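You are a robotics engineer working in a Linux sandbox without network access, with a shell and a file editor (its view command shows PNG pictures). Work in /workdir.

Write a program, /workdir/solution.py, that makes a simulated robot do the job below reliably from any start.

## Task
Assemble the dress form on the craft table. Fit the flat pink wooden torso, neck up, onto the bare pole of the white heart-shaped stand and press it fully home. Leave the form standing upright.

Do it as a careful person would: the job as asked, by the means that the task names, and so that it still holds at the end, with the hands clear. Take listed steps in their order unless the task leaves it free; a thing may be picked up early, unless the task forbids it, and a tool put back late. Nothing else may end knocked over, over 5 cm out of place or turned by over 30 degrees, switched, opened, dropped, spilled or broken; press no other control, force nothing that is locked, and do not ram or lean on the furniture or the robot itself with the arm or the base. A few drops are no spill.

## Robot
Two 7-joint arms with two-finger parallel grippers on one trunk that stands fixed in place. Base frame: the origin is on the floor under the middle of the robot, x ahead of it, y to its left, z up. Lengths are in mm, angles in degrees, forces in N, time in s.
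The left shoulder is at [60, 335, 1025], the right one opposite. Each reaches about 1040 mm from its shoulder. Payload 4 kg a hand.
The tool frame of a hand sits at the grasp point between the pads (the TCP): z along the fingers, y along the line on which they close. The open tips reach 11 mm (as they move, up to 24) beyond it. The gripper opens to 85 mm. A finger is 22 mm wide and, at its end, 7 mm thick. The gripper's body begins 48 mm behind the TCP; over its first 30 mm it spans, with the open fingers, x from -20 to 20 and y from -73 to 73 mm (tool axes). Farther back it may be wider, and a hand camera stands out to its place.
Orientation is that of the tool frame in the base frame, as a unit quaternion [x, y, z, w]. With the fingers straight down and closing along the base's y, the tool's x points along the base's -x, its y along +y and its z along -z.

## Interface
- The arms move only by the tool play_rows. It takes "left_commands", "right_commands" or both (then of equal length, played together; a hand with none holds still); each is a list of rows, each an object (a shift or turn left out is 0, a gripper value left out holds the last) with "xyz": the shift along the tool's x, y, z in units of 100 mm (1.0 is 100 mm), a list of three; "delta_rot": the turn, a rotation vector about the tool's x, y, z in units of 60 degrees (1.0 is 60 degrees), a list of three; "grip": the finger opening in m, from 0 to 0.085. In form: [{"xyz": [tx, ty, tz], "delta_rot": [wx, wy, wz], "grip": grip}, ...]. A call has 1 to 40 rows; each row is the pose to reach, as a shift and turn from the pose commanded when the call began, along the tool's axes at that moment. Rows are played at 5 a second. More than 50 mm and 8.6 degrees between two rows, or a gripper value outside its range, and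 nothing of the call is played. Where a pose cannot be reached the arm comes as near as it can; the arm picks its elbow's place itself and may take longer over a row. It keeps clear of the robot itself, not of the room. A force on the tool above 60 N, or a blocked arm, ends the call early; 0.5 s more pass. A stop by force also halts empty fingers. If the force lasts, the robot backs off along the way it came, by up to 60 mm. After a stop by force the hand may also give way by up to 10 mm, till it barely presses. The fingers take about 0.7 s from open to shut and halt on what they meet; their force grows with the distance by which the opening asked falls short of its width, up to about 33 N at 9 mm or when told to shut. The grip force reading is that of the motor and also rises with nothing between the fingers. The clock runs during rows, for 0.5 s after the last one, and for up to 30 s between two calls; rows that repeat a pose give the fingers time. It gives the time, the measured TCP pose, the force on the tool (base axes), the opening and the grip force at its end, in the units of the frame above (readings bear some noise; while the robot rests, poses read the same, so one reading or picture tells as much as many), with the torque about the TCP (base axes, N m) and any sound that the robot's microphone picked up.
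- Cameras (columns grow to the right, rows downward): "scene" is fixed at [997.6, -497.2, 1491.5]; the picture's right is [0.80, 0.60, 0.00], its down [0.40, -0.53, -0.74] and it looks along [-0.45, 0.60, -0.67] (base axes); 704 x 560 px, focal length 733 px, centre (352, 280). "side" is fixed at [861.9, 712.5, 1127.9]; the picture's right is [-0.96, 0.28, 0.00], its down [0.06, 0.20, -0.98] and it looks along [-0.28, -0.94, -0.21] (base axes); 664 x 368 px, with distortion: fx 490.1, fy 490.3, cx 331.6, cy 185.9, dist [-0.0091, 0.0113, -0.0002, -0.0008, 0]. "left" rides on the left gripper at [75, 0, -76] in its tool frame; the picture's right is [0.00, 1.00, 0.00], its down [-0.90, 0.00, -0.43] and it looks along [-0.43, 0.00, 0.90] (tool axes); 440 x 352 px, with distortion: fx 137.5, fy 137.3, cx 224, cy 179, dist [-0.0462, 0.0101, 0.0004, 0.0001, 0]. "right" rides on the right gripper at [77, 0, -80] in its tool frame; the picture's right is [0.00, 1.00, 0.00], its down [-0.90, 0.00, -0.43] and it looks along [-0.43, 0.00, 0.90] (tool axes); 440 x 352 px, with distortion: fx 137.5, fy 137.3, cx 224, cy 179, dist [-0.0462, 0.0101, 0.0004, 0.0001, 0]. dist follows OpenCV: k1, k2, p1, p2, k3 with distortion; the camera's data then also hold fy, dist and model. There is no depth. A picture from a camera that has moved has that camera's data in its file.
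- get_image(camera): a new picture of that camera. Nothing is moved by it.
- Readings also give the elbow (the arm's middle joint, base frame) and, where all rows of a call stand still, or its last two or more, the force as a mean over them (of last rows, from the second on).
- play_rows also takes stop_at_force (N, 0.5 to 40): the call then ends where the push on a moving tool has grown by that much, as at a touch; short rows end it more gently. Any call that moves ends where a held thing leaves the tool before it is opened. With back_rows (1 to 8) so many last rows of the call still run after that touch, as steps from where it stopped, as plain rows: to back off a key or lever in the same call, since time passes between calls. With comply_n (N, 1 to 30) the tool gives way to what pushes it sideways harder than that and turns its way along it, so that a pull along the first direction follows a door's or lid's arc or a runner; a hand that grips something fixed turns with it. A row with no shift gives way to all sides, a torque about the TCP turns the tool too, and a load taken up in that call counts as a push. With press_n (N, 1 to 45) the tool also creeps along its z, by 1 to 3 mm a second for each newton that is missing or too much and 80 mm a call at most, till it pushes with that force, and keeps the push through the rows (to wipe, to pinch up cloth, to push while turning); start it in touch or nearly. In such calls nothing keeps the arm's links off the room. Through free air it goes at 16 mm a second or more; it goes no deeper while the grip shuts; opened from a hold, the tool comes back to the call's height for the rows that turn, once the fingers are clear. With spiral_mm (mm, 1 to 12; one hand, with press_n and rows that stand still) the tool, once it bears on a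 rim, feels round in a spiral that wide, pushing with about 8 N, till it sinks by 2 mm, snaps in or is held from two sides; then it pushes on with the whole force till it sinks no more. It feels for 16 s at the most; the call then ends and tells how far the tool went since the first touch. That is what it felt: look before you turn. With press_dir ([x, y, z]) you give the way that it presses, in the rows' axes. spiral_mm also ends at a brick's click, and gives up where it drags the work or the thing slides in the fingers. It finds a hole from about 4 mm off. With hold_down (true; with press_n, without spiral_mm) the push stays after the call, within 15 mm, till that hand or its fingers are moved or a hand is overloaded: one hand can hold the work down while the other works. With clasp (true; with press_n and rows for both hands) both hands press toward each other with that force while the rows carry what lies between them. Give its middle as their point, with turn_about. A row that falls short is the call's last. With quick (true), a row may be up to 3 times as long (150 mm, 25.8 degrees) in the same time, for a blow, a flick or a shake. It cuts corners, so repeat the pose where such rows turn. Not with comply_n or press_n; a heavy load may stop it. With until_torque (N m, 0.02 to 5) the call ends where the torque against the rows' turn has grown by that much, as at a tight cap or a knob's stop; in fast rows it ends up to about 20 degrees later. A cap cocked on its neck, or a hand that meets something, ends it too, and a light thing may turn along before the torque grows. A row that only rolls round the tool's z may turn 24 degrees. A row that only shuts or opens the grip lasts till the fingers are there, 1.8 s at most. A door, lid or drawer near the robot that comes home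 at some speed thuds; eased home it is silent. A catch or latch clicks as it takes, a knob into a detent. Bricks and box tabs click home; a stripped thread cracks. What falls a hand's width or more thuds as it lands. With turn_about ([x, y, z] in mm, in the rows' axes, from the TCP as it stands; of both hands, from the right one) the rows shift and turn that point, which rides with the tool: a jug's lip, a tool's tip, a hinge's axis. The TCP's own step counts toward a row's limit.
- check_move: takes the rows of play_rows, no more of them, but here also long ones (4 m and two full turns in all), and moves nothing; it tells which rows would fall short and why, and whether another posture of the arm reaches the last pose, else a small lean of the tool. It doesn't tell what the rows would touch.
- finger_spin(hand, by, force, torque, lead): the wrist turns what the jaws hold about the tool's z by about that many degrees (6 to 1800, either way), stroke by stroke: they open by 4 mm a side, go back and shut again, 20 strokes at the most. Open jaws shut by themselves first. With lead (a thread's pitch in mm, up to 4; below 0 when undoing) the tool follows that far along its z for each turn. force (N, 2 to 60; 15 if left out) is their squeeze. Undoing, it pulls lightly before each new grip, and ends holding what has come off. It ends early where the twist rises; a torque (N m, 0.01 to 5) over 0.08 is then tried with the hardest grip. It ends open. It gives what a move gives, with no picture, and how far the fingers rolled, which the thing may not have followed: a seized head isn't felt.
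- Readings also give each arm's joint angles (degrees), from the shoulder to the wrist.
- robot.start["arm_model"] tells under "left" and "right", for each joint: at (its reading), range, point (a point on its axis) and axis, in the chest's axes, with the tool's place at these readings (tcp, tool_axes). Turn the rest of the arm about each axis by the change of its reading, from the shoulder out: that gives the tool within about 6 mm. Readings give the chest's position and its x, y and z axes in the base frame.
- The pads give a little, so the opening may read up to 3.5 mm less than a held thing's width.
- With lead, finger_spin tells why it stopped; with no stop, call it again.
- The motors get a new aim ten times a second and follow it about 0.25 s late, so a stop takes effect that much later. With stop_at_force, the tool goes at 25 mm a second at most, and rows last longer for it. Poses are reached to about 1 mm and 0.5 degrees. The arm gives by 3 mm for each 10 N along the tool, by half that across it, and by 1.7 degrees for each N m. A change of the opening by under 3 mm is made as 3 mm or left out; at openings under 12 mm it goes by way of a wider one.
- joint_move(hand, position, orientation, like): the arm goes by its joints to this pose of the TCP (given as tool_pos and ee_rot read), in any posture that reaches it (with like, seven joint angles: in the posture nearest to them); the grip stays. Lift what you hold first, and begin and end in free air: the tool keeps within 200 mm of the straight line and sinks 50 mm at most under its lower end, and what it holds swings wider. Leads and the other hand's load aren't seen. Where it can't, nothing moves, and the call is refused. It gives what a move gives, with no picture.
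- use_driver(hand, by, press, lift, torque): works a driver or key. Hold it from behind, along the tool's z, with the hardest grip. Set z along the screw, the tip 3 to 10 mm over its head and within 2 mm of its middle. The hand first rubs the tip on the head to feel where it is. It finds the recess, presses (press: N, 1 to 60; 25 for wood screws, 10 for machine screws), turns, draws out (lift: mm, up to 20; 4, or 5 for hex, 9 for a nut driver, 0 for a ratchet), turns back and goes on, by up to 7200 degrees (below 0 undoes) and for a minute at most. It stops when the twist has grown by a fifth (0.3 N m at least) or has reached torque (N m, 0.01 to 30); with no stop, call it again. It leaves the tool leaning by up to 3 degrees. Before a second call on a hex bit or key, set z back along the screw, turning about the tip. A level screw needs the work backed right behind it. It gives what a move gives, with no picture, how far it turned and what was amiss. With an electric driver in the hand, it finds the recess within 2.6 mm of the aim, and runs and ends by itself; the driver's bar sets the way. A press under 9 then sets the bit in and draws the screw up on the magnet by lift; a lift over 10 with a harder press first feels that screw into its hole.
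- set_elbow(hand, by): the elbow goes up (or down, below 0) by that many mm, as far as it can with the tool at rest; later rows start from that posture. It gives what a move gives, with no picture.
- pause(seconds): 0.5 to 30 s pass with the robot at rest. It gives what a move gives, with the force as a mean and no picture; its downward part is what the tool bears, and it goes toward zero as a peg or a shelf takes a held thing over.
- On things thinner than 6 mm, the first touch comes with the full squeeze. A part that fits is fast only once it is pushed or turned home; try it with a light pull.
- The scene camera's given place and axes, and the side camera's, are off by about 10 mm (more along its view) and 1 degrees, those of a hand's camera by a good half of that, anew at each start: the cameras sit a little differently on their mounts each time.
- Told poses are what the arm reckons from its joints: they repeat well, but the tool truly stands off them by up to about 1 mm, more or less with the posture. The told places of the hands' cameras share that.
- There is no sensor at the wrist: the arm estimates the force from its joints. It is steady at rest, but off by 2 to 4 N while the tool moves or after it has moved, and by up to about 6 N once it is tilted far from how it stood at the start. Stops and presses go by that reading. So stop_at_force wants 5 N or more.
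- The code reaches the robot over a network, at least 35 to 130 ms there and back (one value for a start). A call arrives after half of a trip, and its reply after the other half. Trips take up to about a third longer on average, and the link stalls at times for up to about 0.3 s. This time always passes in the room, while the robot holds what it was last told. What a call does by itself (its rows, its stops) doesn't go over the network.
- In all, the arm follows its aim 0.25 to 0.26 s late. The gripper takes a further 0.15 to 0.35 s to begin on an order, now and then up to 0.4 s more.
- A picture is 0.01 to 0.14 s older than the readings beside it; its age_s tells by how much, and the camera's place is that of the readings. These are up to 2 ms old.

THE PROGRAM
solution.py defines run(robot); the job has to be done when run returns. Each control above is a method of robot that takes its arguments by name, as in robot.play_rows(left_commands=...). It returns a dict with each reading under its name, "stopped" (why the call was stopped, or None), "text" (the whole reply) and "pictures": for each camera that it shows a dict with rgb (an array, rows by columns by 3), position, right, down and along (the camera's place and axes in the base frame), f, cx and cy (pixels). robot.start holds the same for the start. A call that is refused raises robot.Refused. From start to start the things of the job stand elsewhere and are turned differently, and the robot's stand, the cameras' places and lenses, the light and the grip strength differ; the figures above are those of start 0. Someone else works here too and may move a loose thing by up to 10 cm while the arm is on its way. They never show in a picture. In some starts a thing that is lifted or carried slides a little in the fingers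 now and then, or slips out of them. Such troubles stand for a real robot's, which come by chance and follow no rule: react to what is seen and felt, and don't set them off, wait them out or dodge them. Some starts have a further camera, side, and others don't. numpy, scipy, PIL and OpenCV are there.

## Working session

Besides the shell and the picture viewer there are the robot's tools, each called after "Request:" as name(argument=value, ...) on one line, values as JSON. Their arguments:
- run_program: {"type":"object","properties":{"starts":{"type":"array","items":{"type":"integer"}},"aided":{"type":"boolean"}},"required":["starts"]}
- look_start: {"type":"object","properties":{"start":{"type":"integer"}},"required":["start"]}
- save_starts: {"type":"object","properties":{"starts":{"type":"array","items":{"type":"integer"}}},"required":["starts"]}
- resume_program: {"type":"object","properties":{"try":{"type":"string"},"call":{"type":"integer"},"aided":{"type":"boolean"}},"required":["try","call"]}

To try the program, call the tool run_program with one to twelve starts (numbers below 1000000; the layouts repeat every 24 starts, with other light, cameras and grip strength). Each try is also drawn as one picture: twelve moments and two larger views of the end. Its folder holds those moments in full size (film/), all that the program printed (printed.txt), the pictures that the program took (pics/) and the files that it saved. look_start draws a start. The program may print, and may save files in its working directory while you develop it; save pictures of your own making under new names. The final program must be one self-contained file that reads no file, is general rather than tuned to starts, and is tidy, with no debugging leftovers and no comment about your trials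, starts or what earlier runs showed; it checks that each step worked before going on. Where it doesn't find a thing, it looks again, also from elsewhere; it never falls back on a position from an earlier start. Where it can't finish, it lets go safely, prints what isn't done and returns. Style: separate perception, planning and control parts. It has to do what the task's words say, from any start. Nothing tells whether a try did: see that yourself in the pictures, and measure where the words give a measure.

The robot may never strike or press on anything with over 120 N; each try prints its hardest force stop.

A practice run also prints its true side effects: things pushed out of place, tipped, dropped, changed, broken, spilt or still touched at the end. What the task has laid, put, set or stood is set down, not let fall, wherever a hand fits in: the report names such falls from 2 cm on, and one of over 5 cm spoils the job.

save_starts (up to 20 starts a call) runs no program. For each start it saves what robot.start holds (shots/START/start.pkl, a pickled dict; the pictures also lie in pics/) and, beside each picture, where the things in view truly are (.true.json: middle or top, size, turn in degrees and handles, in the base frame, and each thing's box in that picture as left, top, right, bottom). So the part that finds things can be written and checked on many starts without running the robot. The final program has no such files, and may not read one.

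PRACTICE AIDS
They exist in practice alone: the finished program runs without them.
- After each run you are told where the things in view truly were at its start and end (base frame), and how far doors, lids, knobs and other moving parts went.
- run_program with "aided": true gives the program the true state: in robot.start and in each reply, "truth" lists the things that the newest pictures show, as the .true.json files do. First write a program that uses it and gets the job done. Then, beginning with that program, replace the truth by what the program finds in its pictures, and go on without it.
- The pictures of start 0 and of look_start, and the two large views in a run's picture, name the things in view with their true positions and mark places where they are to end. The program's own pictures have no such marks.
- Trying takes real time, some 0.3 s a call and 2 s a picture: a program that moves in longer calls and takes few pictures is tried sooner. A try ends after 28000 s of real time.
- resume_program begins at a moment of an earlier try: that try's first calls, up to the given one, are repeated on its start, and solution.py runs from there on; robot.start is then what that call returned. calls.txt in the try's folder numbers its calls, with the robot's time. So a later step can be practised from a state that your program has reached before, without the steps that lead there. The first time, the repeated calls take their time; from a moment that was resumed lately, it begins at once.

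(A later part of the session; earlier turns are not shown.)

```bash
cd /workdir && cat src/c_planning.py
```

```text
# ------------------------------------------------------------------ planning

# A way to hold the torso: where the pads lie, what they span, how wide they are on
# their way there, and how far the torso may then sit off its planned pose.
Hold = namedtuple("Hold", "place width opening doubt")
HIPS = Hold(shift(y=HIP_HEIGHT), HIP_WIDTH, 64.0, (0.3, 2, 1.5, 4, 1, 3))
FACES = Hold(shift(y=73), 2 * TORSO.high, 48.0, (2, 2, 0.15, 0.3, 0.3, 4))

STAND_POINTS = np.vstack([HEART.points[::4] + HEART.high * UP,
                          np.linspace(0, POLE_TOP, 12)[:, None] * UP])


def cheapest(options):
    return min(options, key=lambda option: option[0], default=None)


def hip_grasp(lean):
    """The tool in the lying torso's frame: across the hips, the camera at the hole's end."""
    lowest = 11 * abs(np.sin(np.radians(lean)))
    beyond = (TORSO.high - 0.5 - lowest) / np.cos(np.radians(lean))
    return (HIPS.place @ turn(z=90) @ turn(y=180 + lean)
            @ shift(x=lean / 8, z=beyond - tip_reach(HIP_WIDTH)))


def face_grasp(dip, side):
    """The tool in the torso's frame: pads on the faces, the camera at the hole's end."""
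    return FACES.place @ turn(y=90 * side) @ turn(z=-90) @ turn(y=dip) @ shift(z=-4)


def flat(middle, yaw):
    """The torso face up with its middle at this place."""
    return shift(*middle) @ turn(z=yaw) @ inverse(shift(*MIDDLES["torso"]))


def upright(place, heading, grasp):
    """The torso neck up with its hole at this place, the holding tool on this heading."""
    pose = turn(x=90)
    return shift(*place) @ turn(z=heading - bearing((pose @ grasp)[:3, 2])) @ pose


def glide(start, goal, long_way=False):
    """The pose at a share of the way as a function, the way's length and its turn and roll."""
    change = inverse(start) @ goal
    swing = unit(np.cross(UP, change[:3, 2])) * angle_between(UP, change[:3, 2])
    roll = bearing((inverse(turn(*swing)) @ change)[:, 0])
    if long_way:
        roll -= np.copysign(360, roll)

    def at(share):
        return start @ shift(*share * change[:3, 3]) @ turn(*share * swing) @ turn(z=share * roll)

    return at, np.linalg.norm(change[:3, 3]), np.hypot(np.linalg.norm(swing), roll), roll


def leg(start, goal, stride, twist=7.5, long_way=False):
    """Poses from start to goal, no farther apart than this, with a soft start and stop."""
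    at, length, angle, _ = glide(start, goal, long_way)
    count = int(np.ceil(max(length / stride, angle / twist, 1)))
    pace = np.r_[0.5, np.ones(count - 1), 0.5] if count > 2 else np.ones(count)
    return [at(share) for share in np.cumsum(pace) / pace.sum()]


class Planner:
    """Chooses grasps, places and ways that are within reach and clear of everything."""

    def __init__(self, start, scene):
        self.scene, self.shoulder, self.roll_sign = scene, {}, {}
        self.inland = None      # an x at which the torso is known to lie safely on the table
        chest = frame(np.transpose(start["chest axes"]), start["chest position"])
        for hand in HANDS:
            model = start["arm_model"][hand]
            shoulder, elbow, wrist = np.array(model["point"])[[1, 3, 5]]
            self.shoulder[hand] = apply(chest, shoulder)
            self.roll_sign[hand] = np.sign(np.dot(model["axis"][6], model["tool_axes"][2]))
        self.upper_arm, self.forearm, self.hand_length = np.linalg.norm(
            np.diff([shoulder, elbow, wrist, model["tcp"]], axis=0), axis=1)
        self.arm_length = self.upper_arm + self.forearm

    def wrist(self, tool):
        return tool[:3, 3] - self.hand_length * tool[:3, 2]

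    def strain(self, hand, tool):
        """Grows as the arm stretches or its wrist bends; infinite out of reach."""
        arm = self.wrist(tool) - self.shoulder[hand]
        span, bend = np.linalg.norm(arm), angle_between(arm, tool[:3, 2])
        spare = self.arm_length - span
        if not 9 < spare < 440:
            return np.inf
        swivel = np.degrees(np.arccos(
            (self.forearm ** 2 + span ** 2 - self.upper_arm ** 2) / (2 * self.forearm * span)))
        return 20 / spare + (bend / 100) ** 4 if bend - swivel < 108 else np.inf

    def clearance(self, hand, tool, gap, others=True, floor=True):
        """The least room around a hand at this pose and around what it holds."""
        scene, boxes = self.scene, hand_boxes(gap)
        holder = scene.parent.get("torso")
        bodies, obstacles = [(tool, boxes)], [np.full((1, 3), 1e4)]
        if holder == hand:
            bodies.append((tool @ scene.local["torso"], TORSO_BOX))
        if scene.knows("stand"):
            obstacles.append(apply(scene.pose("stand"), STAND_POINTS))
        if others:
            other = OTHER[hand]
            obstacles.append(apply(scene.pose(other), box_points(hand_boxes(scene.gap[other]))))
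            if holder in (other, "stand") or scene.on_edge():
                obstacles.append(apply(scene.pose("torso"), TORSO.points[::3]))
        room = [box_distance(b, apply(inverse(pose), np.vstack(obstacles))) for pose, b in bodies]
        if floor:
            room += [apply(pose, box_points(b))[:, 2].min() - scene.pose("table")[2, 3]
                     for pose, b in bodies]
        return min(room)

    def inward(self, hand, place):
        """The level direction from this place toward the hand's shoulder."""
        return unit((self.shoulder[hand] - place) * [1, 1, 0])

    def routes(self, hand, start, goal, roll_joint, stride, twist):
        """Clear ways to the goal as lists of poses, the simplest first."""
        gap = self.scene.gap[hand]
        ends = [(pose[:3, 3], self.clearance(hand, pose, gap)) for pose in (start, goal)]

        def passable(pose):
            needed = [0.6 * room + 0.08 * np.linalg.norm(pose[:3, 3] - end) for end, room in ends]
            return (self.strain(hand, pose) < np.inf
                    and self.clearance(hand, pose, gap) >= min(20, *needed))

        roll = glide(start, goal)[3]
        wound = abs(roll_joint + self.roll_sign[hand] * roll) > 170 and abs(roll) > 100
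        detours = [(0, 0), (60, 0), (60, 60), (140, 60), (140, 160), (40, 200)]
        for long_way, retreat, (rise, back) in itertools.product(
                (wound, not wound), (0, 90), detours):
            first, last = start @ shift(z=-retreat), goal @ shift(z=-retreat)
            level = max(first[2, 3], last[2, 3]) + rise
            a, b = (shift(*back * self.inward(hand, pose[:3, 3]))
                    @ shift(z=level - pose[2, 3] if rise else 0) @ pose for pose in (first, last))
            stops = [start, first, a, b, last, goal]
            path = [pose for p, q in zip(stops, stops[1:]) if p is a or not np.allclose(p, q)
                    for pose in leg(p, q, stride, twist, long_way and p is a)]
            if all(map(passable, path[:-1])):
                yield path

    def drawn_in(self, hand, tool):
        """The pose, shifted toward the shoulder until the arm has some reach to spare."""
        step = shift(*10 * self.inward(hand, self.wrist(tool)))
        for _ in range(50):
            if np.linalg.norm(self.wrist(tool) - self.shoulder[hand]) > self.arm_length - 25:
                tool = step @ tool
        return tool

    def lookout(self, hand, place, height=300):
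        """A pose from which the hand's camera, kept on its present side, sees this place."""
        heading = bearing(np.subtract(place, self.shoulder[hand][:2])) / 2
        camera_above = self.scene.pose(hand)[:3, 0] @ [1, 0, 1] > 0.8
        tool = pointing(heading, 45) if camera_above else pointing(heading, 60, 180)
        ground = shift(*place) @ self.scene.pose("table") @ turn(z=heading)
        eye = apply(ground, [-0.6 * height, 0, height])
        return self.drawn_in(hand, self.eye_at(hand, tool, eye))

    def eye_at(self, hand, tool, eye):
        """The tool's pose, shifted so that its camera is at this place."""
        return shift(*eye - (tool @ self.scene.mount[hand].pose)[:3, 3]) @ tool

    def pick(self, hand, torso, dip):
        """The best (cost, grasp) by the hips of the torso lying at this pose, or None.

        To leave room for the other hand, it leans no more toward the neck than that will.
        """
        options = []
        for lean in range(-25, dip + 1, 5):
            tool = torso @ hip_grasp(lean)
            way = [tool @ shift(z=-back) for back in (0, 30, 60)]
            room = min(self.clearance(hand, pose, HIPS.opening, False, False) for pose in way)
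            strain = max(self.strain(hand, pose) for pose in way)
            if room > 3 and strain < np.inf:
                options.append((strain + (lean / 18) ** 2 + 8 / room, hip_grasp(lean)))
        return cheapest(options)

    def viewpoints(self, viewer, holder_heading):
        """Poses (cost, tool) from which the free hand sees the torso's face over the pole."""
        top = self.scene.pole_top()
        options = []
        for skew, distance, dip in itertools.product(range(-20, 50, 5), (105, 135, 170, 210),
                                                     (20, 8)):
            heading = holder_heading - SIDE[viewer] * (90 - skew)
            eye = top + apply(turn(z=heading), [-distance, 0, 0.7 * distance])
            tool = self.eye_at(viewer, pointing(heading, dip), eye)
            cost = self.strain(viewer, tool) + abs(skew) / 15 + distance / 100 - dip / 50
            if cost < np.inf:
                options.append((cost, tool))
        return sorted(options, key=lambda option: option[0])

    def viewpoint(self, viewer, holder_heading):
        """The best of these poses that is clear of the other hand as it now stands."""
        for _, tool in self.viewpoints(viewer, holder_heading):
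            if self.clearance(viewer, tool, FULLY_OPEN) > 25:
                return tool
        raise Setback("no place from which to see the hole and the pole")

    def neck_press(self, neck):
        """The hand and its pose that lay the side of the closed fingers on the neck."""
        options = []
        for hand, dip, roll in itertools.product(HANDS, (3, 10), (0, 180)):
            heading = bearing(neck - self.shoulder[hand])
            tool = (shift(*neck) @ pointing(heading, dip) @ shift(x=11, z=6 - tip_reach(0))
                    @ turn(z=roll))
            turning = angle_between(tool[:3, 0], self.scene.pose(hand)[:3, 0])
            options.append((self.strain(hand, tool) + dip / 20 + turning / 90, hand, tool))
        return cheapest(options)[1:]

    def fitting(self, hand, grasp):
        """The best (cost, heading) for holding the torso over the pole, or None."""
        top, options = self.scene.pole_top(), []
        for heading in bearing(top - self.shoulder[hand]) + np.arange(-30, 40, 10):
            views = self.viewpoints(OTHER[hand], heading)
            strain = max(self.strain(hand, upright(top + rise * UP, heading, grasp) @ grasp)
                         for rise in (-HOLE_DEPTH, 25))
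            if views and strain < np.inf:
                options.append((strain + views[0][0], heading))
        return cheapest(options)

    def partners(self):
        """The ways (cost, giver, dip of the taker) in which the hands can share the job."""
        plans = [(self.fitting(OTHER[giver], face_grasp(dip, SIDE[giver])), giver, dip)
                 for giver, dip in itertools.product(HANDS, (25, 15, 5))]
        return [(plan[0] - dip / 25, giver, dip) for plan, giver, dip in plans if plan]

    def roles(self, torso, partners):
        """The best of those for a torso lying at this pose, or None."""
        plans = [(self.pick(giver, torso, dip), cost, giver, dip) for cost, giver, dip in partners]
        return cheapest([(plan[0] + cost, giver, dip) for plan, cost, giver, dip in plans if plan])

    def free_places(self, inset):
        """Places for the torso's middle away from the stand, this far beyond its first one."""
        stand = self.scene.middle("stand")
        places = [np.array([self.inland + inset, y, stand[2] + TORSO.high])
                  for y in range(-300, 301, 60)]
        return [place for place in places if np.linalg.norm(place - stand) > 130]

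    def laying(self, hand):
        """The best (cost, tool, way) that brings the held torso down on the table, or None.

        Held by its faces it comes down leaning on its edge. The way slants so that
        the neck trails, in case that has sagged.
        """
        now, options = self.scene.pose(hand), []
        for place, yaw, tilt in itertools.product(self.free_places(10), range(0, 360, 30),
                                                  (-65, 0, 65)):
            torso = flat(place, yaw)
            tool = torso @ shift(y=35, z=90) @ turn(y=tilt) @ self.scene.grasp()
            way = torso[:3, :3] @ [0, -40, -100]
            _, length, angle, _ = glide(now, tool)
            cost = self.strain(hand, tool) + self.strain(hand, shift(*way) @ tool)
            if tool[2, 2] < -0.7 and cost < np.inf and min(
                    self.clearance(hand, pose, HIPS.opening, False, False)
                    for pose in (tool, shift(*way) @ tool)) > 25:
                options.append((cost + length / 200 + angle / 90, tool, way))
        return cheapest(options)

    def fingertips(self, hand, place, veer, dip):
        """The tool's pose with the lower edge of its closed fingertips at this place."""
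        heading = bearing(place - self.shoulder[hand]) + veer
        return shift(*place) @ pointing(heading, dip) @ shift(x=11, z=-tip_reach(0))

    def sliding(self, partners):
        """The best (cost, hand, tool, way) to slide the lying torso nearer, or None.

        The closed fingertips bear on its middle. If no straight way to a place where it
        can be picked up is clear of the stand, it first goes sideways.
        """
        scene = self.scene
        torso, middle = scene.pose("torso"), scene.middle("torso")
        ways = [(penalty, (place - middle) * [1, 1, 0])
                for penalty, inset in enumerate((10, -20, -45)) for place in self.free_places(inset)
                if self.roles(shift(*place - middle) @ torso, partners)]
        ways += [(9, np.array([-20, y, 0])) for y in (-120, 120)]
        outline = apply(torso, TORSO.points) - scene.middle("stand")
        options = []
        for (penalty, way), hand, veer, dip in itertools.product(
                ways, HANDS, range(-50, 51, 25), (70, 50, 32)):
            stages = np.linspace(0, 1, 8)[:, None] * way
            passing = np.linalg.norm(outline + stages[:, None], axis=2).min(1)
            tool = self.fingertips(hand, middle + TORSO.high * UP, veer, dip)
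            poses = [tool @ shift(z=-60)] + [shift(*stage) @ tool for stage in stages]
            strain = max(self.strain(hand, pose) for pose in poses)
            if strain < np.inf and passing.min() > min(passing[0], 36) - 6:
                room = min(self.clearance(hand, pose, 0, False, False) for pose in poses)
                if room > 6:
                    cost = penalty + strain + np.linalg.norm(way) / 200 + 10 / room
                    options.append((cost, hand, tool, way))
        return cheapest(options)

    def toppling(self):
        """The best (cost, hand, tool, way) to tip the torso off its edge, or None.

        The closed fingertips push its chest, so that it comes to lie on a free spot.
        """
        scene = self.scene
        torso, stand = scene.pose("torso"), scene.middle("stand")
        outline, chest = apply(torso, TORSO.points), (torso @ FACES.place)[:3, 3] + 8 * UP
        options = []
        for ahead, hand, veer, dip in itertools.product(
                (torso[:3, 2], -torso[:3, 2]), HANDS, range(-50, 51, 25), (70, 50, 32)):
            lying = outline + (outline[:, 2:] - stand[2]) * (ahead - UP) + TORSO.high * ahead
            inset = lying[:, 0].mean() - self.inland
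            tool, way = self.fingertips(hand, chest - 45 * ahead, veer, dip), 60 * ahead
            poses = [shift(*stage) @ tool for stage in (25 * UP, 0 * way, way / 2, way)]
            strain = max(self.strain(hand, pose) for pose in poses)
            if strain < np.inf and inset > -45 and np.linalg.norm(lying - stand, axis=1).min() > 30:
                room = min(box_distance(hand_boxes(0), apply(inverse(tool), outline)) - TORSO.high,
                           *(self.clearance(hand, pose, 0, False) for pose in poses))
                if room > 6:
                    options.append((strain + abs(inset) / 30 + 10 / room, hand, tool, way))
        return cheapest(options)

    def regrasp(self):
        """The best (cost, hand, grasp) by the faces if the torso stands neck up, else None."""
        torso, options = self.scene.pose("torso"), []
        if angle_between(torso[:3, 1], UP) > 10:
            return None
        for hand, side in itertools.product(HANDS, (-1, 1)):
            grasp = face_grasp(25, side)
            way = [torso @ grasp @ shift(z=-back) for back in range(0, 91, 30)]
            room = min(self.clearance(hand, pose, FACES.opening, False) for pose in way)
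            strain = max(self.strain(hand, pose) for pose in way)
            plan = room > 4 and strain < np.inf and self.fitting(hand, grasp)
            if plan:
                options.append((plan[0] + strain + 8 / room, hand, grasp))
        return cheapest(options)

    def meeting(self, giver, dip):
        """Where the torso changes hands, flat and low, and the grasp from the taker's side."""
        torso, stand = self.scene.middle("torso"), self.scene.middle("stand")
        options = []
        for flip in (0, 180):
            grasps = {giver: self.scene.grasp(),
                      OTHER[giver]: turn(y=flip) @ face_grasp(dip, SIDE[giver])}
            for x, y, rise, yaw in itertools.product(range(-50, 100, 20), range(-300, 301, 40),
                                                     (92, 185), range(30, 151, 15)):
                pose = flat((self.inland + x, y, stand[2] + rise), yaw + flip)
                cost = (sum(self.strain(hand, pose @ grasps[hand]) for hand in HANDS)
                        + abs(x - 50) / 100 + abs(y - torso[1]) / 400 + rise / 80 + flip / 400)
                left, right = (self.wrist(pose @ grasps[hand]) for hand in HANDS)
                if cost < np.inf and left[1] - right[1] > 220:
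                    options.append((cost, pose, grasps))
        for _, pose, grasps in sorted(options, key=lambda option: option[0]):
            tools = [(hand, pose @ grasps[hand] @ shift(z=-back))
                     for hand in HANDS for back in (0, 40, 80)]
            if min(self.clearance(*tool, HIPS.opening, False) for tool in tools) > 25:
                return pose, grasps[OTHER[giver]]
        raise Setback("no room to pass the torso from hand to hand")


def tap_offsets():
    """Where to try for the hole: where it is seen, then on rings around that."""
    rings = ((0, 2), (0.5, 6), (0, 1), (1.0, 10), (1.5, 14))
    return [apply(turn(z=360 * k / count), [radius, 0, 0])
            for radius, count in rings for k in range(count)]
```

```bash
cd /workdir && cat src/a_geometry.py src/d_control.py
```

```text
"""Fit the pink torso of a dress form onto the pole of its heart-shaped stand.

One hand lifts the flat torso by its hips and passes it to the other, which takes
it by its faces, turns it neck up, finds the pole under the eyes of both hand
cameras and presses it home.

Scene (perception) keeps the poses that the pictures show, Planner (planning)
chooses grasps and ways, Rig (control) moves the arms, and Job runs the steps.

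Lengths are in mm, angles in degrees, forces in N. Poses are 4 x 4 matrices.
"""
import contextlib
import copy
import itertools
from collections import namedtuple

import cv2
import numpy as np
from scipy.interpolate import CubicSpline
from scipy.ndimage import gaussian_filter1d
from scipy.spatial.transform import Rotation

HANDS = ("left", "right")
OTHER = {"left": "right", "right": "left"}
SIDE = {"left": 1, "right": -1}
UP = np.array([0.0, 0.0, 1.0])


class Setback(Exception):
    """A step did not work; the job goes on from what is seen next."""


# ------------------------------------------------------------------ geometry

def unit(v):
    v = np.asarray(v, float)
    return v / np.maximum(np.linalg.norm(v, axis=-1, keepdims=True), 1e-12)


def frame(rotation=None, origin=(0, 0, 0)):
    pose = np.eye(4)
    if rotation is not None:
        pose[:3, :3] = rotation
    pose[:3, 3] = origin
    return pose


def shift(x=0.0, y=0.0, z=0.0):
    return frame(origin=(x, y, z))


def turn(x=0.0, y=0.0, z=0.0):
    return frame(cv2.Rodrigues(np.radians([x, y, z], dtype=float))[0])


def inverse(pose):
    return frame(pose[:3, :3].T, -pose[:3, :3].T @ pose[:3, 3])


def apply(pose, points):
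    return np.asarray(points) @ pose[:3, :3].T + pose[:3, 3]


def to_pose(step):
    """The pose made of a shift and a rotation vector."""
    return shift(*step[:3]) @ turn(*step[3:])


def to_step(pose):
    return np.r_[pose[:3, 3], Rotation.from_matrix(pose[:3, :3]).as_rotvec(degrees=True)]


def carry_over(pose):
    """Maps a small step of a frame to the step of a frame that rides on it at `pose`."""
    back, (x, y, z) = pose[:3, :3].T, np.radians(pose[:3, 3])
    lever = np.array([[0, z, -y], [-z, 0, x], [y, -x, 0]])
    return np.block([[back, back @ lever], [np.zeros((3, 3)), back]])


def angle_between(a, b):
    return np.degrees(np.arccos(np.clip(unit(a) @ unit(b), -1, 1)))


def bearing(v):
    return np.degrees(np.arctan2(v[1], v[0]))


def pointing(heading, dip, roll=0.0):
    """A frame whose z points this way; without roll its x is on the upper side."""
    return turn(z=heading) @ turn(y=90 + dip) @ turn(z=180 + roll)


# -------------------------------------------------------------------- shapes

Plate = namedtuple("Plate", "points normals low high")


def plate(half_outline, low, high, spacing=2.5):
    """A flat part, mirrored about its y axis, as points along its outline."""
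    points, normals = [], []
    for piece in half_outline:
        curve = CubicSpline(np.arange(len(piece)), piece)(np.linspace(0, len(piece) - 1, 200))
        run = np.r_[0, np.cumsum(np.linalg.norm(np.diff(curve, axis=0), axis=1))]
        marks = np.linspace(0, run[-1], 2 * round(run[-1] / spacing) + 1)
        even = np.column_stack([np.interp(marks, run, c) for c in curve.T])
        points.append(even[1::2])
        normals.append(unit(even[2::2] - even[:-2:2])[:, ::-1] * [1, -1])
    both = [np.vstack([np.vstack(a), np.vstack(a) * [-1, 1]]) for a in (points, normals)]
    return Plate(*[np.pad(a, ((0, 0), (0, 1))) for a in both], low, high)


# The torso's origin is the mouth of its hole, y runs to the neck, z through its faces.
TORSO_LENGTH, HIP_HEIGHT, HIP_WIDTH, HOLE_DEPTH = 112.7, 19.0, 46.9, 12.0
TORSO = plate([
    [(0, 0), (21.6, 0)],
    [(21.6, 0), (22.3, 4), (22.9, 8), (23.2, 12), (23.4, 16), (23.4, 20), (23.2, 24),
     (22.6, 27.9), (21.6, 31.9), (20.4, 35.8), (19, 39.8), (17.5, 43.9), (16.8, 48),
     (17, 52), (17.9, 56), (18.9, 60), (20.2, 64), (21.7, 68), (23, 72), (24.2, 76),
     (25.3, 80), (26.2, 84), (26.8, 88), (26.4, 91.9), (25.2, 94.1), (23.6, 95.5),
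     (20, 97.4), (15.2, 99.1), (10.7, 100.8), (8.1, 102.8), (6.9, 105.4), (6.7, 109),
     (6.5, TORSO_LENGTH)],
    [(6.5, TORSO_LENGTH), (0, TORSO_LENGTH)]], -6.0, 6.0)
TORSO_BOX = np.array([[(-27, 0, -6), (27, TORSO_LENGTH, 6)]])
ON_EDGE = (shift(z=22.6) @ turn(x=2.7) @ turn(y=90),        # resting on a hip and a shoulder
           turn(x=90))                                      # or on its bottom

# The stand's origin is on the table under its pole, y runs to the heart's notch.
POLE_RADIUS, POLE_TOP = 3.0, 104.0
HEART = plate([
    [(0, -30.6), (4.6, -27.9), (8.5, -25.4), (12.1, -22.9), (15.3, -20.3), (18.5, -17.5),
     (21.6, -14.5), (24.9, -11.1), (28.2, -7), (31.1, -2), (33.3, 3.9), (33.7, 10.3),
     (32, 16.5), (28.3, 21.8), (22.9, 25.3), (16.4, 26.3), (9.6, 24.5), (3.8, 19.5),
     (0, 13.5)]], 0.0, 8.0)
SEATED = shift(z=POLE_TOP - HOLE_DEPTH) @ turn(x=90)        # the torso in the stand's frame
PLATES = {"torso": TORSO, "stand": HEART}
MIDDLES = {"torso": (0, TORSO_LENGTH / 2, 0), "stand": (0, 0, 0)}

FULLY_OPEN = 85.0


def tip_reach(gap):
    """How far the fingertips stand beyond the grasp point at this opening."""
    return 11 + 57.15 * (np.sqrt(1 - (gap / 114.3 - 0.1) ** 2) - 0.766)


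def hand_boxes(gap):
    """The hand as boxes (two corners each) in its tool frame; the camera comes last."""
    inner, tip = gap / 2, tip_reach(gap)
    finger = np.array([[(-11, inner, tip - 38), (11, inner + 11, tip)],
                       [(-14, inner, tip - 60), (14, inner + 30, tip - 38)],
                       [(-20, 0.6 * inner, -90), (20, max(inner + 30, 62), tip - 60)]])
    fingers = np.sort(np.stack([finger, finger * [1, -1, 1]], 1).reshape(-1, 2, 3), axis=1)
    body = [[(-20, -40, -90), (20, 40, -47)],
            [(-38, -43, -150), (38, 43, -72)],
            [(-48, -48, -330), (48, 48, -140)],
            [(-62, -18, -125), (-30, 18, -85)],
            [(40, -28, -200), (115, 28, -135)],
            [(30, -22, -115), (100, 22, -70)]]
    return np.vstack([fingers, body])


def box_points(boxes):
    """Corners, edge middles and face middles of boxes."""
    mix = np.array(list(itertools.product((0, 0.5, 1), repeat=3)))
    return (boxes[:, :1] + mix * (boxes[:, 1:] - boxes[:, :1])).reshape(-1, 3)


def box_distance(boxes, points):
    outside = np.maximum(boxes[:, :1] - points, points - boxes[:, 1:])
    return np.linalg.norm(np.maximum(outside, 0), axis=2).min()


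def behind_boxes(boxes, eye, points):
    """Which points the boxes hide from the eye."""
    ray = points - eye + 1e-9
    a, b = (boxes[:, :1] - eye) / ray, (boxes[:, 1:] - eye) / ray
    enter, leave = np.minimum(a, b).max(2), np.maximum(a, b).min(2)
    return ((enter < leave) & (enter > 0) & (enter < 1)).any(0)


# ------------------------------------------------------------------- control

class Rig:
    """Moves the arms, takes the pictures and keeps the scene up to date."""

    MOST_ROWS, MOST_TURN = 40, 125

    def __init__(self, robot):
        self.robot, self.reply, self.sounds = robot, robot.start, []
        self.scene = Scene(robot.start)
        self.planner = Planner(robot.start, self.scene)
        self.aim = dict(self.scene.told)        # the commanded poses, which rows start from
        self.hold = None                        # how the torso is held, if it is

    def holder(self):
        return self.scene.parent["torso"] if self.hold else None

    def note(self, reply):
        self.reply = reply
        self.scene.read(reply)
        self.sounds.append(str(reply.get("heard")))
        if self.hold and (self.scene.gap[self.holder()] < 0.6 * self.hold.width
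                          or "left the tool" in str(reply["stopped"])):
            self.hold, self.aim = None, dict(self.scene.told)
            self.scene.forget("torso")
            raise Setback("the torso slipped out of the fingers")

    def force(self, hand):
        return np.array(self.reply[hand + "_wrist_force"])

    def view(self, hand):
        return self.scene.take(View(hand, self.robot.get_image(camera=hand)["pictures"][hand]))

    def steps(self, hand, path):
        """The poses as steps from the commanded pose, running on past half a turn."""
        steps = [np.zeros(6)]
        for pose in path:
            step = to_step(inverse(self.aim[hand]) @ pose)
            other = np.r_[step[:3], step[3:] - 360 * unit(step[3:])]
            steps.append(min(step, other, key=lambda s: np.linalg.norm(s - steps[-1])))
        return np.array(steps[1:])

    @staticmethod
    def commands(hand, steps, gap=None):
        grip = {} if gap is None else {"grip": gap / 1000}
        return {hand + "_commands": [{"xyz": list(step[:3] / 100),
                                      "delta_rot": list(step[3:] / 60), **grip} for step in steps]}

    def play(self, hand, path, gap=None, pressing=False, **options):
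        """Plays the poses; returns whether the hand was stopped on the way."""
        while path:
            steps = self.steps(hand, path[:self.MOST_ROWS])
            turned = np.maximum.accumulate(np.linalg.norm(steps[:, 3:], axis=1))
            steps = steps[turned < self.MOST_TURN]
            try:
                reply = self.robot.play_rows(**self.commands(hand, steps, gap), **options)
            except self.robot.Refused as refusal:
                raise Setback(f"a move was refused: {refusal}") from refusal
            self.aim[hand], path = path[len(steps) - 1], path[len(steps):]
            self.note(reply)
            lag = to_step(inverse(self.aim[hand]) @ self.scene.told[hand])
            if reply["stopped"] or (not pressing and np.abs(lag).max() > 5):
                self.aim[hand] = self.scene.told[hand]
                return True
            if not pressing:
                trust = min(0.9, 0.3 + np.linalg.norm(steps[-1]) / 100)
                self.aim[hand] = self.aim[hand] @ to_pose(trust * lag)
        return False

    def line(self, hand, tool, stride):
        """The told poses along a straight way on which the tool truly gets to this pose."""
        return leg(self.aim[hand], self.scene.as_told(hand, tool), stride, twist=5)

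    def move(self, hand, tool, stride=20.0):
        """A straight move through free air."""
        path = self.line(hand, tool, stride)
        if self.play(hand, path + path[-1:]):
            raise Setback(f"the {hand} hand did not get where it was sent")

    def push(self, hand, tool, stride=1.5):
        """A straight move that may meet something; the arm gives like a spring."""
        self.play(hand, self.line(hand, tool, stride), pressing=True)

    def touch(self, hand, tool):
        """Goes slowly toward this pose until it meets something."""
        self.play(hand, self.line(hand, tool, 2.5), pressing=True, stop_at_force=6)

    def wipe(self, hand, tool):
        """A straight move during which the hand bears down steadily."""
        self.play(hand, self.line(hand, tool, 8), pressing=True,
                  press_n=10, press_dir=list(-UP @ self.aim[hand][:3, :3]))

    def lift_off(self, hand, rise):
        """Goes straight up from a touch, as far of this as the arm reaches."""
        self.play(hand, leg(self.aim[hand], shift(z=rise) @ self.aim[hand], 12), pressing=True)
        self.aim[hand] = self.scene.told[hand]

    def grip(self, hand, gap):
        self.play(hand, [self.aim[hand]] * 2, gap, pressing=True)
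        return self.scene.gap[hand]

    def can_follow(self, hand, path):
        sparse = self.steps(hand, path)[::-int(np.ceil(len(path) / self.MOST_ROWS))][::-1]
        try:
            return "fall short" not in self.robot.check_move(**self.commands(hand, sparse))["text"]
        except self.robot.Refused:
            return False

    def steer(self, hand, goal, gap):
        """Follows a clear way to a told pose, if the arm's posture allows one."""
        pace = (25, 6) if self.holder() == hand else (40, 7)
        roll_joint = self.reply[hand + "_joint angles"][6]
        for path in self.planner.routes(hand, self.aim[hand], goal, roll_joint, *pace):
            if self.can_follow(hand, path):
                if not self.play(hand, path + path[-1:], gap):
                    return True
                if self.reply["stopped"]:
                    raise Setback(f"the {hand} hand met something on its way")
                break
        return False

    def swing(self, hand, goal):
        """Goes to a told pose by the joints, in whatever posture reaches it."""
        try:
            self.note(self.robot.joint_move(
                hand=hand, position=list(goal[:3, 3]),
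                orientation=list(Rotation.from_matrix(goal[:3, :3]).as_quat())))
        except self.robot.Refused:
            return False
        self.aim[hand] = self.scene.told[hand]
        return True

    def travel(self, hand, tool, gap=None):
        """Goes to a pose; if need be, the arm changes its posture well above the table."""
        goal = self.scene.as_told(hand, tool)
        if self.planner.clearance(hand, tool, self.scene.gap[hand]) < 3:
            raise Setback(f"there is no room where the {hand} hand has to go")
        if self.steer(hand, goal, gap):
            return
        high = self.scene.pose("table")[2, 3] + 290
        start, end = (self.planner.drawn_in(hand, shift(z=max(0, high - pose[2, 3])) @ pose)
                      for pose in (self.aim[hand], goal))
        self.steer(hand, start, gap)
        if not (self.aim[hand][2, 3] > high - 110 and self.swing(hand, end)
                and self.steer(hand, goal, gap)):
            raise Setback(f"the {hand} arm finds no way")
```

```bash
cd /workdir && cat src/b_perception.py
```

```text
# ---------------------------------------------------------------- perception

TABLE_HEIGHT = 760.0
WORK_ZONE = ((540, 1100), (-620, 520))      # the table within reach of either arm
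FARTHEST_TOUCH = 1000.0                     # the x up to which a fingertip can work on it

Edges = namedtuple("Edges", "points tangents group blur")
Evidence = namedtuple("Evidence", "information pull support")


def look_up(image, pixels):
    columns, rows = np.moveaxis(np.rint(pixels).astype(int), -1, 0)
    return image[rows.clip(0, image.shape[0] - 1), columns.clip(0, image.shape[1] - 1)]


def smooth_slope(profile):
    return gaussian_filter1d(profile, 1.4, axis=1, order=1, mode="nearest")


class View:
    """One picture of a hand's camera, with its lens and its told place."""

    def __init__(self, hand, picture):
        self.hand, self.eye = hand, hand + " eye"
        self.rgb = picture["rgb"].astype(np.float32)
        axes = np.column_stack([picture["right"], picture["down"], picture["along"]])
        self.told = frame(Rotation.from_matrix(axes).as_matrix(), picture["position"])
        self.focal = np.array([picture["f"], picture.get("fy", picture["f"])])
        self.centre = np.array([picture["cx"], picture["cy"]])
        self.distortion = picture.get("dist", np.zeros(5))
        smooth = cv2.GaussianBlur(self.rgb, (0, 0), 0.9)
        dy, dx = np.gradient(smooth, axis=(0, 1))
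        slope = dx + 1j * dy
        self.grain = (slope ** 2).sum(2) / ((np.abs(slope) ** 2).sum(2) + 12.0 ** 2)
        self.pink = np.log(smooth + 10) @ [1, -2, 1]    # white, brown and wood are below zero

    def project(self, points):
        depth = np.maximum(points[..., 2], 1.0)
        a, b = np.clip(points[..., 0] / depth, -3, 3), np.clip(points[..., 1] / depth, -3, 3)
        k1, k2, p1, p2, k3 = self.distortion
        r = a * a + b * b
        radial = 1 + r * (k1 + r * (k2 + r * k3))
        return np.stack([a * radial + 2 * p1 * a * b + p2 * (r + 2 * a * a),
                         b * radial + 2 * p2 * a * b + p1 * (r + 2 * b * b)],
                        -1) * self.focal + self.centre

    def ray(self, pixel):
        """The direction in which this pixel looks."""
        slope = np.ones(3)
        for _ in range(8):
            slope[:2] += (pixel - self.project(slope)) / self.focal
        return slope

    def shows(self, points, margin=5):
        pixels, size = self.project(points), np.array(self.rgb.shape[1::-1])
        return (points[..., 2] > 20) & ((pixels > margin) & (pixels < size - 1 - margin)).all(-1)

    def sample(self, pixels):
        return cv2.remap(self.rgb, pixels.astype(np.float32), None, cv2.INTER_CUBIC,
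                         borderMode=cv2.BORDER_REPLICATE)

    def alignment(self, pixels, normals):
        """From 1 where a clear edge has this normal to -1 where one crosses it."""
        return (look_up(self.grain, pixels) * (normals @ [1, -1j]) ** 2).real

    def across(self, points, tangents):
        """Pixels of edge points and the edges' normals in the picture."""
        pixels = self.project(points)
        along = unit(self.project(points + 0.1 * tangents) - pixels)
        return pixels, np.stack([-along[..., 1], along[..., 0]], -1)

    def nearest_edges(self, pixels, normals, reach, round_hue=None):
        """Offset and strength of the colour edge next to each pixel, along its normal.

        A round thing is shaded up to its edge, so there only leaving its hue counts.
        """
        steps = np.arange(-reach - 2.5, reach + 2.6, 0.5)
        lines = pixels[:, None] + steps[:, None] * normals[:, None]
        aside = (normals[:, ::-1] * [1, -1])[:, None]
        profile = sum(self.sample(lines + k * aside) for k in (-1, 0, 1)) / 3
        if round_hue is None:
            slope = 2 * np.linalg.norm(smooth_slope(profile), axis=2)
        else:
            slope = 4 * smooth_slope(np.linalg.norm(np.cross(profile, round_hue), axis=2))
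        before, here, after = slope[:, :-2], slope[:, 1:-1], slope[:, 2:]
        steps = steps[1:-1]
        peaks = here * ((here >= before) & (here > after) & (np.abs(steps) <= reach))
        best = np.arange(len(pixels)), (peaks * np.exp(-(steps / reach) ** 2)).argmax(1)
        bend = np.minimum(before + after - 2 * here, -1e-6)
        return (steps + np.clip(0.25 * (before - after) / bend, -0.25, 0.25))[best], peaks[best]


def plate_edges(view, shape, pose):
    """The edges of a plate that face the camera; a thin wall counts as one blurred edge."""
    eye = inverse(pose)[:3, 3]
    near, far = shape.high, shape.low
    if eye[2] < (near + far) / 2:
        near, far = far, near
    front, back = shape.points + near * UP, shape.points + far * UP
    tangents = np.cross(UP, shape.normals) * np.sign(near - far)
    sight = unit(eye - front)
    wall = (sight * shape.normals).sum(1)
    face = sight[:, 2] * np.sign(near - far) > 0.15
    pixels, normals = view.across(apply(pose, front), tangents @ pose[:3, :3].T)
    width = np.abs(((view.project(apply(pose, back)) - pixels) * normals).sum(1))
    broad = (wall > 0) & (width > 3.5) & (face | (wall > 0.4))
    thin = (wall > 0) & (width <= 3.5) & face
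    kinds = [(front, tangents, face & (wall <= 0), 0 * width),
             ((front + back) / 2, tangents, thin, width / 2),
             (front, tangents, broad, 0 * width),
             (back, tangents, broad, 0 * width)]
    return [Edges(p[use], t[use], np.full(use.sum(), k), blur[use])
            for k, (p, t, use, blur) in enumerate(kinds)]


def pole_edges(pose):
    """The two flanks of the stand's pole."""
    aside = unit(np.cross(UP, inverse(pose)[:3, 3])) * POLE_RADIUS
    axis = np.arange(HEART.high + 6, POLE_TOP - 2, 2.5)[:, None] * UP
    return [Edges(axis + side * aside, np.tile(side * UP, (len(axis), 1)),
                  np.full(len(axis), group), np.zeros(len(axis)))
            for group, side in ((4, 1), (5, -1))]


def visible_edges(view, part, pose, screens):
    """The part's edges in this picture, less those behind screens (pose, boxes)."""
    pieces = plate_edges(view, PLATES[part], pose)
    if part == "stand":
        pieces += pole_edges(pose)
    edges = Edges(*map(np.concatenate, zip(*pieces)))
    points = apply(pose, edges.points)
    keep = view.shows(points)
    for place, boxes in screens:
        back = inverse(place)
        keep &= ~behind_boxes(boxes, back[:3, 3], apply(back, points))
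    return Edges(*[field[keep] for field in edges])


def inside(points):
    """Points of the torso's outline drawn well into it."""
    return (points - MIDDLES["torso"]) * (0.6, 0.9, 0.3) + MIDDLES["torso"]


def pink_patch(view, pose):
    """Whether the picture is pink within the torso's outline, and not around it."""
    ring = TORSO.points + 10 * TORSO.normals
    within, front, back = (look_up(view.pink, view.project(apply(pose, points))) for points in
                           (inside(TORSO.points), ring + TORSO.high * UP, ring + TORSO.low * UP))
    return np.median(within) > -0.05 and np.mean(np.minimum(front, back) > 0.04) < 0.25


def edge_motion(view, edges, pose):
    """Pixels and normals of edges, and how far each moves for a small step of the part."""
    points = apply(pose, edges.points)
    pixels, normals = view.across(points, edges.tangents @ pose[:3, :3].T)
    slide = np.column_stack([((view.project(points + 0.01 * axis) - pixels) * normals).sum(1)
                             for axis in pose[:3, :3].T]) / 0.01
    return pixels, normals, np.hstack([slide, np.radians(np.cross(edges.points, slide))])


def coarse_match(view, part, edges, pose, spread):
    """The best pose on a grid over the three doubts that show most in the picture."""
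    _, normals, motion = edge_motion(view, edges, pose)
    root = np.linalg.cholesky(spread + 1e-9 * np.eye(6))
    _, sizes, modes = np.linalg.svd(motion @ root / np.sqrt(len(motion)), full_matrices=False)
    ranges = [np.linspace(-3, 3, 2 * min(round(2.5 * size), 12) + 1) if size > 0.4 else [0.0]
              for size in sizes[:3]]
    grid = np.array(list(itertools.product(*ranges)))
    grid = grid[(grid ** 2).sum(1) < 12]
    steps = grid @ modes[:3] @ root.T
    turns = Rotation.from_rotvec(steps[:, 3:], degrees=True).as_matrix()

    def pixels(points):
        return view.project(apply(pose, points @ turns.transpose(0, 2, 1) + steps[:, None, :3]))

    score = view.alignment(pixels(edges.points[::2]), normals[::2]).mean(1)
    score -= 0.006 * (grid ** 2).sum(1)
    if part == "torso":
        score += 2 * look_up(view.pink, pixels(inside(edges.points[::4]))).clip(-0.2, 0.1).mean(1)
    return pose @ to_pose(steps[score.argmax()])


def weigh_edges(view, edges, pose, reach, slack):
    """What the picture's edges say about a small step of the part from this pose.

    Light and blur shift all edges of one kind alike, so each kind has a free offset,
    and the plate's outline as a whole may be off by `slack` pixels.
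    """
    pixels, normals, motion = edge_motion(view, edges, pose)
    offset, strength = view.nearest_edges(pixels, normals, reach)
    pole = edges.group >= 4
    if pole.any():
        axis = view.project(apply(pose, edges.points[pole] * UP))
        hue = unit(np.median(view.sample(axis[None])[0], axis=0))
        offset[pole], strength[pole] = view.nearest_edges(pixels[pole], normals[pole], reach, hue)
    found = (strength > 5) & (view.alignment(pixels + offset[:, None] * normals, normals) > 0.12)
    noise = np.hypot(0.3, 4 / np.maximum(strength, 1)) + 2 * edges.blur ** 2
    weight = found / noise ** 2 / (1 + (offset / (0.4 * reach + edges.blur)) ** 2) ** 2
    shared = np.column_stack([0.3 * (edges.group[:, None] == np.arange(6)), 2 * edges.blur,
                              slack * normals * (edges.group[:, None] < 4)])
    both = np.hstack([motion, shared])
    normal, pull = both.T @ (both * weight[:, None]), both.T @ (offset * weight)
    free = normal[:6, 6:] @ np.linalg.inv(normal[6:, 6:] + np.eye(shared.shape[1]))
    agrees = found & (np.abs(offset) < 1.0 + edges.blur)
    return Evidence(normal[:6, :6] - free @ normal[6:, :6], pull[:6] - free @ pull[6:],
                    agrees.mean())


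def spot(view, camera, part, table_height, cell=2.0):
    """Likely poses of a part that lies on the table, the best first.

    The picture is laid onto the plane of the part's top and matched with its outline.
    Both parts are far bluer than the wood.
    """
    shape = PLATES[part]
    xs, ys = (np.arange(*span, cell) for span in WORK_ZONE)
    plane = np.stack([*np.meshgrid(xs, ys), np.full((len(ys), len(xs)), table_height)], -1)
    points = apply(inverse(camera), plane + (shape.high - shape.low) * UP)
    blue = np.sqrt(np.maximum(view.sample(view.project(points))[..., 2], 0) + 10)
    slope = np.dstack(np.gradient(cv2.GaussianBlur(blue, (0, 0), 1.0))[::-1])
    field = slope / np.sqrt((slope ** 2).sum(2, keepdims=True) + 0.35 ** 2)
    field = (field * view.shows(points)[..., None]).astype(np.float32)
    middle = shape.points.mean(0)
    half = int(np.linalg.norm(shape.points - middle, axis=1).max() / cell) + 2
    field = cv2.copyMakeBorder(field, half, half, half, half, cv2.BORDER_CONSTANT)
    yaws, scores = np.arange(0, 360, 6), []
    for yaw in yaws:
        stencil = np.zeros((2 * half + 1, 2 * half + 1, 2), np.float32)
        cells = np.rint(apply(turn(z=yaw), shape.points - middle) / cell).astype(int) + half
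        np.add.at(stencil, (cells[:, 1], cells[:, 0]), -apply(turn(z=yaw), shape.normals)[:, :2])
        scores.append(cv2.matchTemplate(field, stencil, cv2.TM_CCORR) / len(cells))
    best, which = np.max(scores, 0), np.argmax(scores, 0)
    places = []
    while len(places) < 5 and best.max() > 0.45:
        row, column = np.unravel_index(best.argmax(), best.shape)
        places.append(shift(xs[column], ys[row], -shape.low)
                      @ turn(z=yaws[which[row, column]]) @ shift(*-middle))
        cv2.circle(best, (int(column), int(row)), int(30 / cell), 0, -1)
    return places


def silhouette(view, pose):
    """The pixels that the torso covers at this pose in the camera's frame."""
    right, left = np.split(TORSO.points, 2)
    mask = np.zeros(view.pink.shape, np.uint8)
    for z in np.linspace(TORSO.low, TORSO.high, 7):
        outline = view.project(apply(pose, np.vstack([right, left[::-1]]) + z * UP))
        cv2.fillPoly(mask, [np.rint(outline).astype(np.int32)], 1)
    return mask > 0


def spot_on_edge(view, camera, table):
    """Likely poses of a torso that stands on an edge on the table, the best first.

    Each pink patch of the picture is matched with the torso's silhouettes at its place.
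    """
    _, labels, stats, centres = cv2.connectedComponentsWithStats(np.uint8(view.pink > 0.04))
    patches = 1 + np.flatnonzero(stats[1:, cv2.CC_STAT_AREA] > 80)
    eye, matches = inverse(table) @ camera, []
    for label, stance in itertools.product(patches, ON_EDGE):
        sight, middle = eye[:3, :3] @ view.ray(centres[label]), apply(stance, MIDDLES["torso"])
        x, y, _ = eye[:3, 3] + sight * (middle[2] - eye[2, 3]) / min(sight[2], -0.01)
        if not (WORK_ZONE[0][0] < x < FARTHEST_TOUCH and WORK_ZONE[1][0] < y < WORK_ZONE[1][1]):
            continue
        patch = labels == label
        for yaw in range(0, 360, 10):
            pose = shift(x, y) @ turn(z=yaw) @ shift(*-middle[:2]) @ stance
            mask = silhouette(view, inverse(eye) @ pose)
            matches.append((np.count_nonzero(mask & patch) / np.count_nonzero(mask | patch), pose))
    matches.sort(key=lambda match: -match[0])
    return [pose for overlap, pose in matches[:6] if overlap > 0.65]


class Mount:
    """Where a hand's camera is told to ride, and the steady offset of the tool's reading.

    Both add up to the camera's told place; they come apart as the hand turns.
    """

    PRIOR, DOUBT, READING_NOISE = (77, 0, -80, 0, 0, 0), (2, 0.3, 2, 1, 1, 1), 0.2

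    def __init__(self, tool, camera):
        self.rotation = tool[:3, :3].T @ camera[:3, :3]
        self.information = np.diag(1 / np.square(self.DOUBT))
        self.pull = self.information @ self.PRIOR
        self.add(tool, camera)

    def add(self, tool, camera):
        effect = np.hstack([tool[:3, :3], np.eye(3)]) / self.READING_NOISE
        self.information = self.information + effect.T @ effect
        self.pull = self.pull + effect.T @ (camera - tool)[:3, 3] / self.READING_NOISE
        place, offset = np.split(np.linalg.solve(self.information, self.pull), 2)
        self.pose, self.offset = frame(self.rotation, place), shift(*offset)


class Scene:
    """Poses of the parts, hands and cameras, with their joint uncertainty.

    Every node has a pose in its parent. A hand's own pose is the small amount by
    which it stands off the place that the arm tells.
    """

    NODES = ("table", "stand", "torso", "left", "right", "left eye", "right eye")
    ARM_DOUBT = (0.5, 0.5, 0.5, 0.1, 0.1, 0.1)
    RESTING_DOUBT = {"table": (12, 12, 0.2, 0.1, 0.1, 5), "stand": (1, 1, 3, 1, 1, 8)}
    CONVINCING = {"stand": 0.65, "torso": 0.75}
    OUTLINE_SLACK = {"stand": 0.4, "torso": 0.1}

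    def __init__(self, start):
        self.parent, self.local, self.told, self.gap, self.mount = {}, {}, {}, {}, {}
        self.spread = np.zeros((6 * len(self.NODES),) * 2)
        self.place("table", None, shift(z=TABLE_HEIGHT), (0, 0, 3, 0, 0, 0))
        self.read(start)
        for hand in HANDS:
            self.place(hand, None, np.eye(4), self.ARM_DOUBT)
            self.mount[hand] = Mount(self.told[hand], View(hand, start["pictures"][hand]).told)
            self.place(hand + " eye", hand, self.mount[hand].pose, (4, 4, 5, 0.6, 0.6, 0.6))

    def span(self, node):
        first = 6 * self.NODES.index(node)
        return slice(first, first + 6)

    def knows(self, node):
        return node in self.local

    def forget(self, node):
        self.local.pop(node, None)
        self.parent.pop(node, None)

    def place(self, node, parent, pose, doubt, about=np.eye(4)):
        self.parent[node], self.local[node] = parent, pose
        self.spread[self.span(node)] = self.spread[:, self.span(node)] = 0
        self.loosen(node, doubt, about)

    def rest(self, part, support, pose):
        """Places a part on the table or the stand, doubtful in the ways that these leave free."""
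        level = frame(pose[:3, :3].T, MIDDLES[part])
        self.place(part, support, pose, self.RESTING_DOUBT[support], level)

    def loosen(self, node, doubt, about=np.eye(4)):
        """Adds doubt, given along and about the axes of the frame `about` in the node."""
        root = carry_over(inverse(about)) * doubt
        self.spread[self.span(node), self.span(node)] += root @ root.T

    def pose(self, node):
        if node in HANDS:
            return self.mount[node].offset @ self.told[node] @ self.local[node]
        parent = self.parent[node]
        return self.pose(parent) @ self.local[node] if parent else self.local[node]

    def middle(self, part):
        return apply(self.pose(part), MIDDLES[part])

    def pole_top(self):
        return apply(self.pose("stand"), POLE_TOP * UP)

    def on_edge(self):
        """Whether the torso stands on the table on its side or its bottom."""
        return self.parent.get("torso") == "table" and abs(self.pose("torso")[2, 2]) < 0.5

    def grasp(self):
        """The holding tool in the torso's frame."""
        return inverse(self.local["torso"])

    def as_told(self, hand, tool):
        """The pose that the arm would tell with its tool truly at this pose."""
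        return inverse(self.mount[hand].offset) @ tool @ inverse(self.local[hand])

    def tell(self, hand, pose):
        """Takes a hand's told pose; its error is another one the farther it has moved."""
        if self.knows(hand):
            step = to_step(inverse(self.told[hand]) @ pose)
            kept = np.exp(-(np.linalg.norm(step[:3]) / 600 + np.linalg.norm(step[3:]) / 120))
            self.local[hand] = to_pose(kept * to_step(self.local[hand]))
            self.spread[self.span(hand)] *= kept
            self.spread[:, self.span(hand)] *= kept
            self.loosen(hand, np.sqrt(1 - kept ** 2) * np.array(self.ARM_DOUBT))
        self.told[hand] = pose

    def read(self, reply):
        for hand in HANDS:
            rotation = Rotation.from_quat(reply[hand + "_ee_rot"]).as_matrix()
            self.tell(hand, frame(rotation, reply[hand + "_tool_pos"]))
            self.gap[hand] = reply[hand + "_finger_gap"]

    def take(self, view):
        """A hand camera's place is told more finely than that of its tool."""
        mount = self.mount[view.hand]
        seat = inverse(mount.pose) @ self.local[view.eye]
        mount.add(self.told[view.hand], view.told)
        self.local[view.eye] = mount.pose @ seat
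        self.tell(view.hand, inverse(mount.offset) @ view.told @ inverse(mount.pose))
        return view

    def camera(self, view):
        return self.pose(view.eye)

    def feel_table(self, hand):
        """Takes in that the lowest corner of this hand rests on the table."""
        corners = apply(self.pose(hand), box_points(hand_boxes(self.gap[hand])))
        pose, effect = self.relative(hand, "table")
        row = pose[2, :3] @ effect[:3]
        gain = self.spread @ row / (row @ self.spread @ row + 0.5 ** 2)
        step = gain * (self.pose("table")[2, 3] - corners[:, 2].min())
        self.local = {node: at @ to_pose(step[self.span(node)]) for node, at in self.local.items()}
        self.spread = self.spread - np.outer(gain, row @ self.spread)

    def relative(self, part, observer):
        """The part's pose in the observer's frame, and how each node's step changes it."""
        pose, effect = self.pose(part), np.zeros((6, len(self.spread)))
        for node, sign in ((part, 1), (observer, -1)):
            while node:
                effect[:, self.span(node)] += sign * carry_over(inverse(self.pose(node)) @ pose)
                node = self.parent[node]
        return inverse(self.pose(observer)) @ pose, effect

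    def screens(self, view, part):
        """What may stand between a camera and the part, in the camera's frame."""
        bodies = [(hand, hand_boxes(self.gap[hand])[:-1 if hand == view.hand else None])
                  for hand in HANDS]
        if part == "stand" and self.knows("torso"):
            bodies.append(("torso", TORSO_BOX))
        back = inverse(self.camera(view))
        return [(back @ self.pose(node), boxes + [[-2], [2]]) for node, boxes in bodies]

    def fit(self, view, part, needed=0.6):
        """Refines all poses by the part's edges in a hand camera's picture.

        Returns the share of edges that agree (None if the part is out of view), and
        changes nothing if that is less than needed.
        """
        before = dict(self.local)
        pose, effect = self.relative(part, view.eye)
        edges = visible_edges(view, part, pose, self.screens(view, part))
        if len(edges.points) < 25:
            return None
        guess = coarse_match(view, part, edges, pose, effect @ self.spread @ effect.T)
        step = np.zeros(len(self.spread))
        for reach in (4, 3, 3, 2, 2, 1.5, 1.5):
            edges = visible_edges(view, part, guess, self.screens(view, part))
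            if len(edges.points) < 20:
                self.local = before
                return None
            evidence = weigh_edges(view, edges, guess, reach, self.OUTLINE_SLACK[part])
            gain = self.spread @ effect.T @ np.linalg.inv(
                np.eye(6) + evidence.information @ effect @ self.spread @ effect.T)
            lag = to_step(inverse(guess) @ pose) - effect @ step
            step = gain @ (evidence.pull - evidence.information @ lag)
            self.local = {node: before[node] @ to_pose(step[self.span(node)]) for node in before}
            pose, effect = self.relative(part, view.eye)
            guess = pose
        if evidence.support < needed:
            self.local = before
        else:
            self.spread = self.spread - gain @ evidence.information @ effect @ self.spread
            self.spread = (self.spread + self.spread.T) / 2
        return evidence.support

    def guesses(self, view, part):
        """How the part may rest, as (support, pose): flat, or the torso on the pole or an edge."""
        camera, table = self.camera(view), self.pose("table")
        yield from (("table", pose) for pose in spot(view, camera, part, table[2, 3]))
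        if part == "torso":
            if self.knows("stand"):
                yield from (("stand", turn(z=yaw) @ SEATED) for yaw in range(0, 180, 20))
            yield from (("table", pose) for pose in spot_on_edge(view, camera, table))

    def find(self, view, part):
        """Looks for a part wherever it may rest."""
        for support, pose in self.guesses(view, part):
            trial = copy.deepcopy(self)
            trial.rest(part, support, pose)
            if (trial.fit(view, part) or 0) >= self.CONVINCING[part] and (
                    part != "torso" or pink_patch(view, trial.relative(part, view.eye)[0])):
                vars(self).update(vars(trial))
                return True
        return False

    def track(self, view, part):
        """Whether the picture shows the part, where it was or wherever it now lies."""
        if self.knows(part):
            support = self.fit(view, part)
            if support is None or support >= 0.6 or self.parent[part] != "table":
                return (support or 0) >= 0.6
        return self.find(view, part)
```

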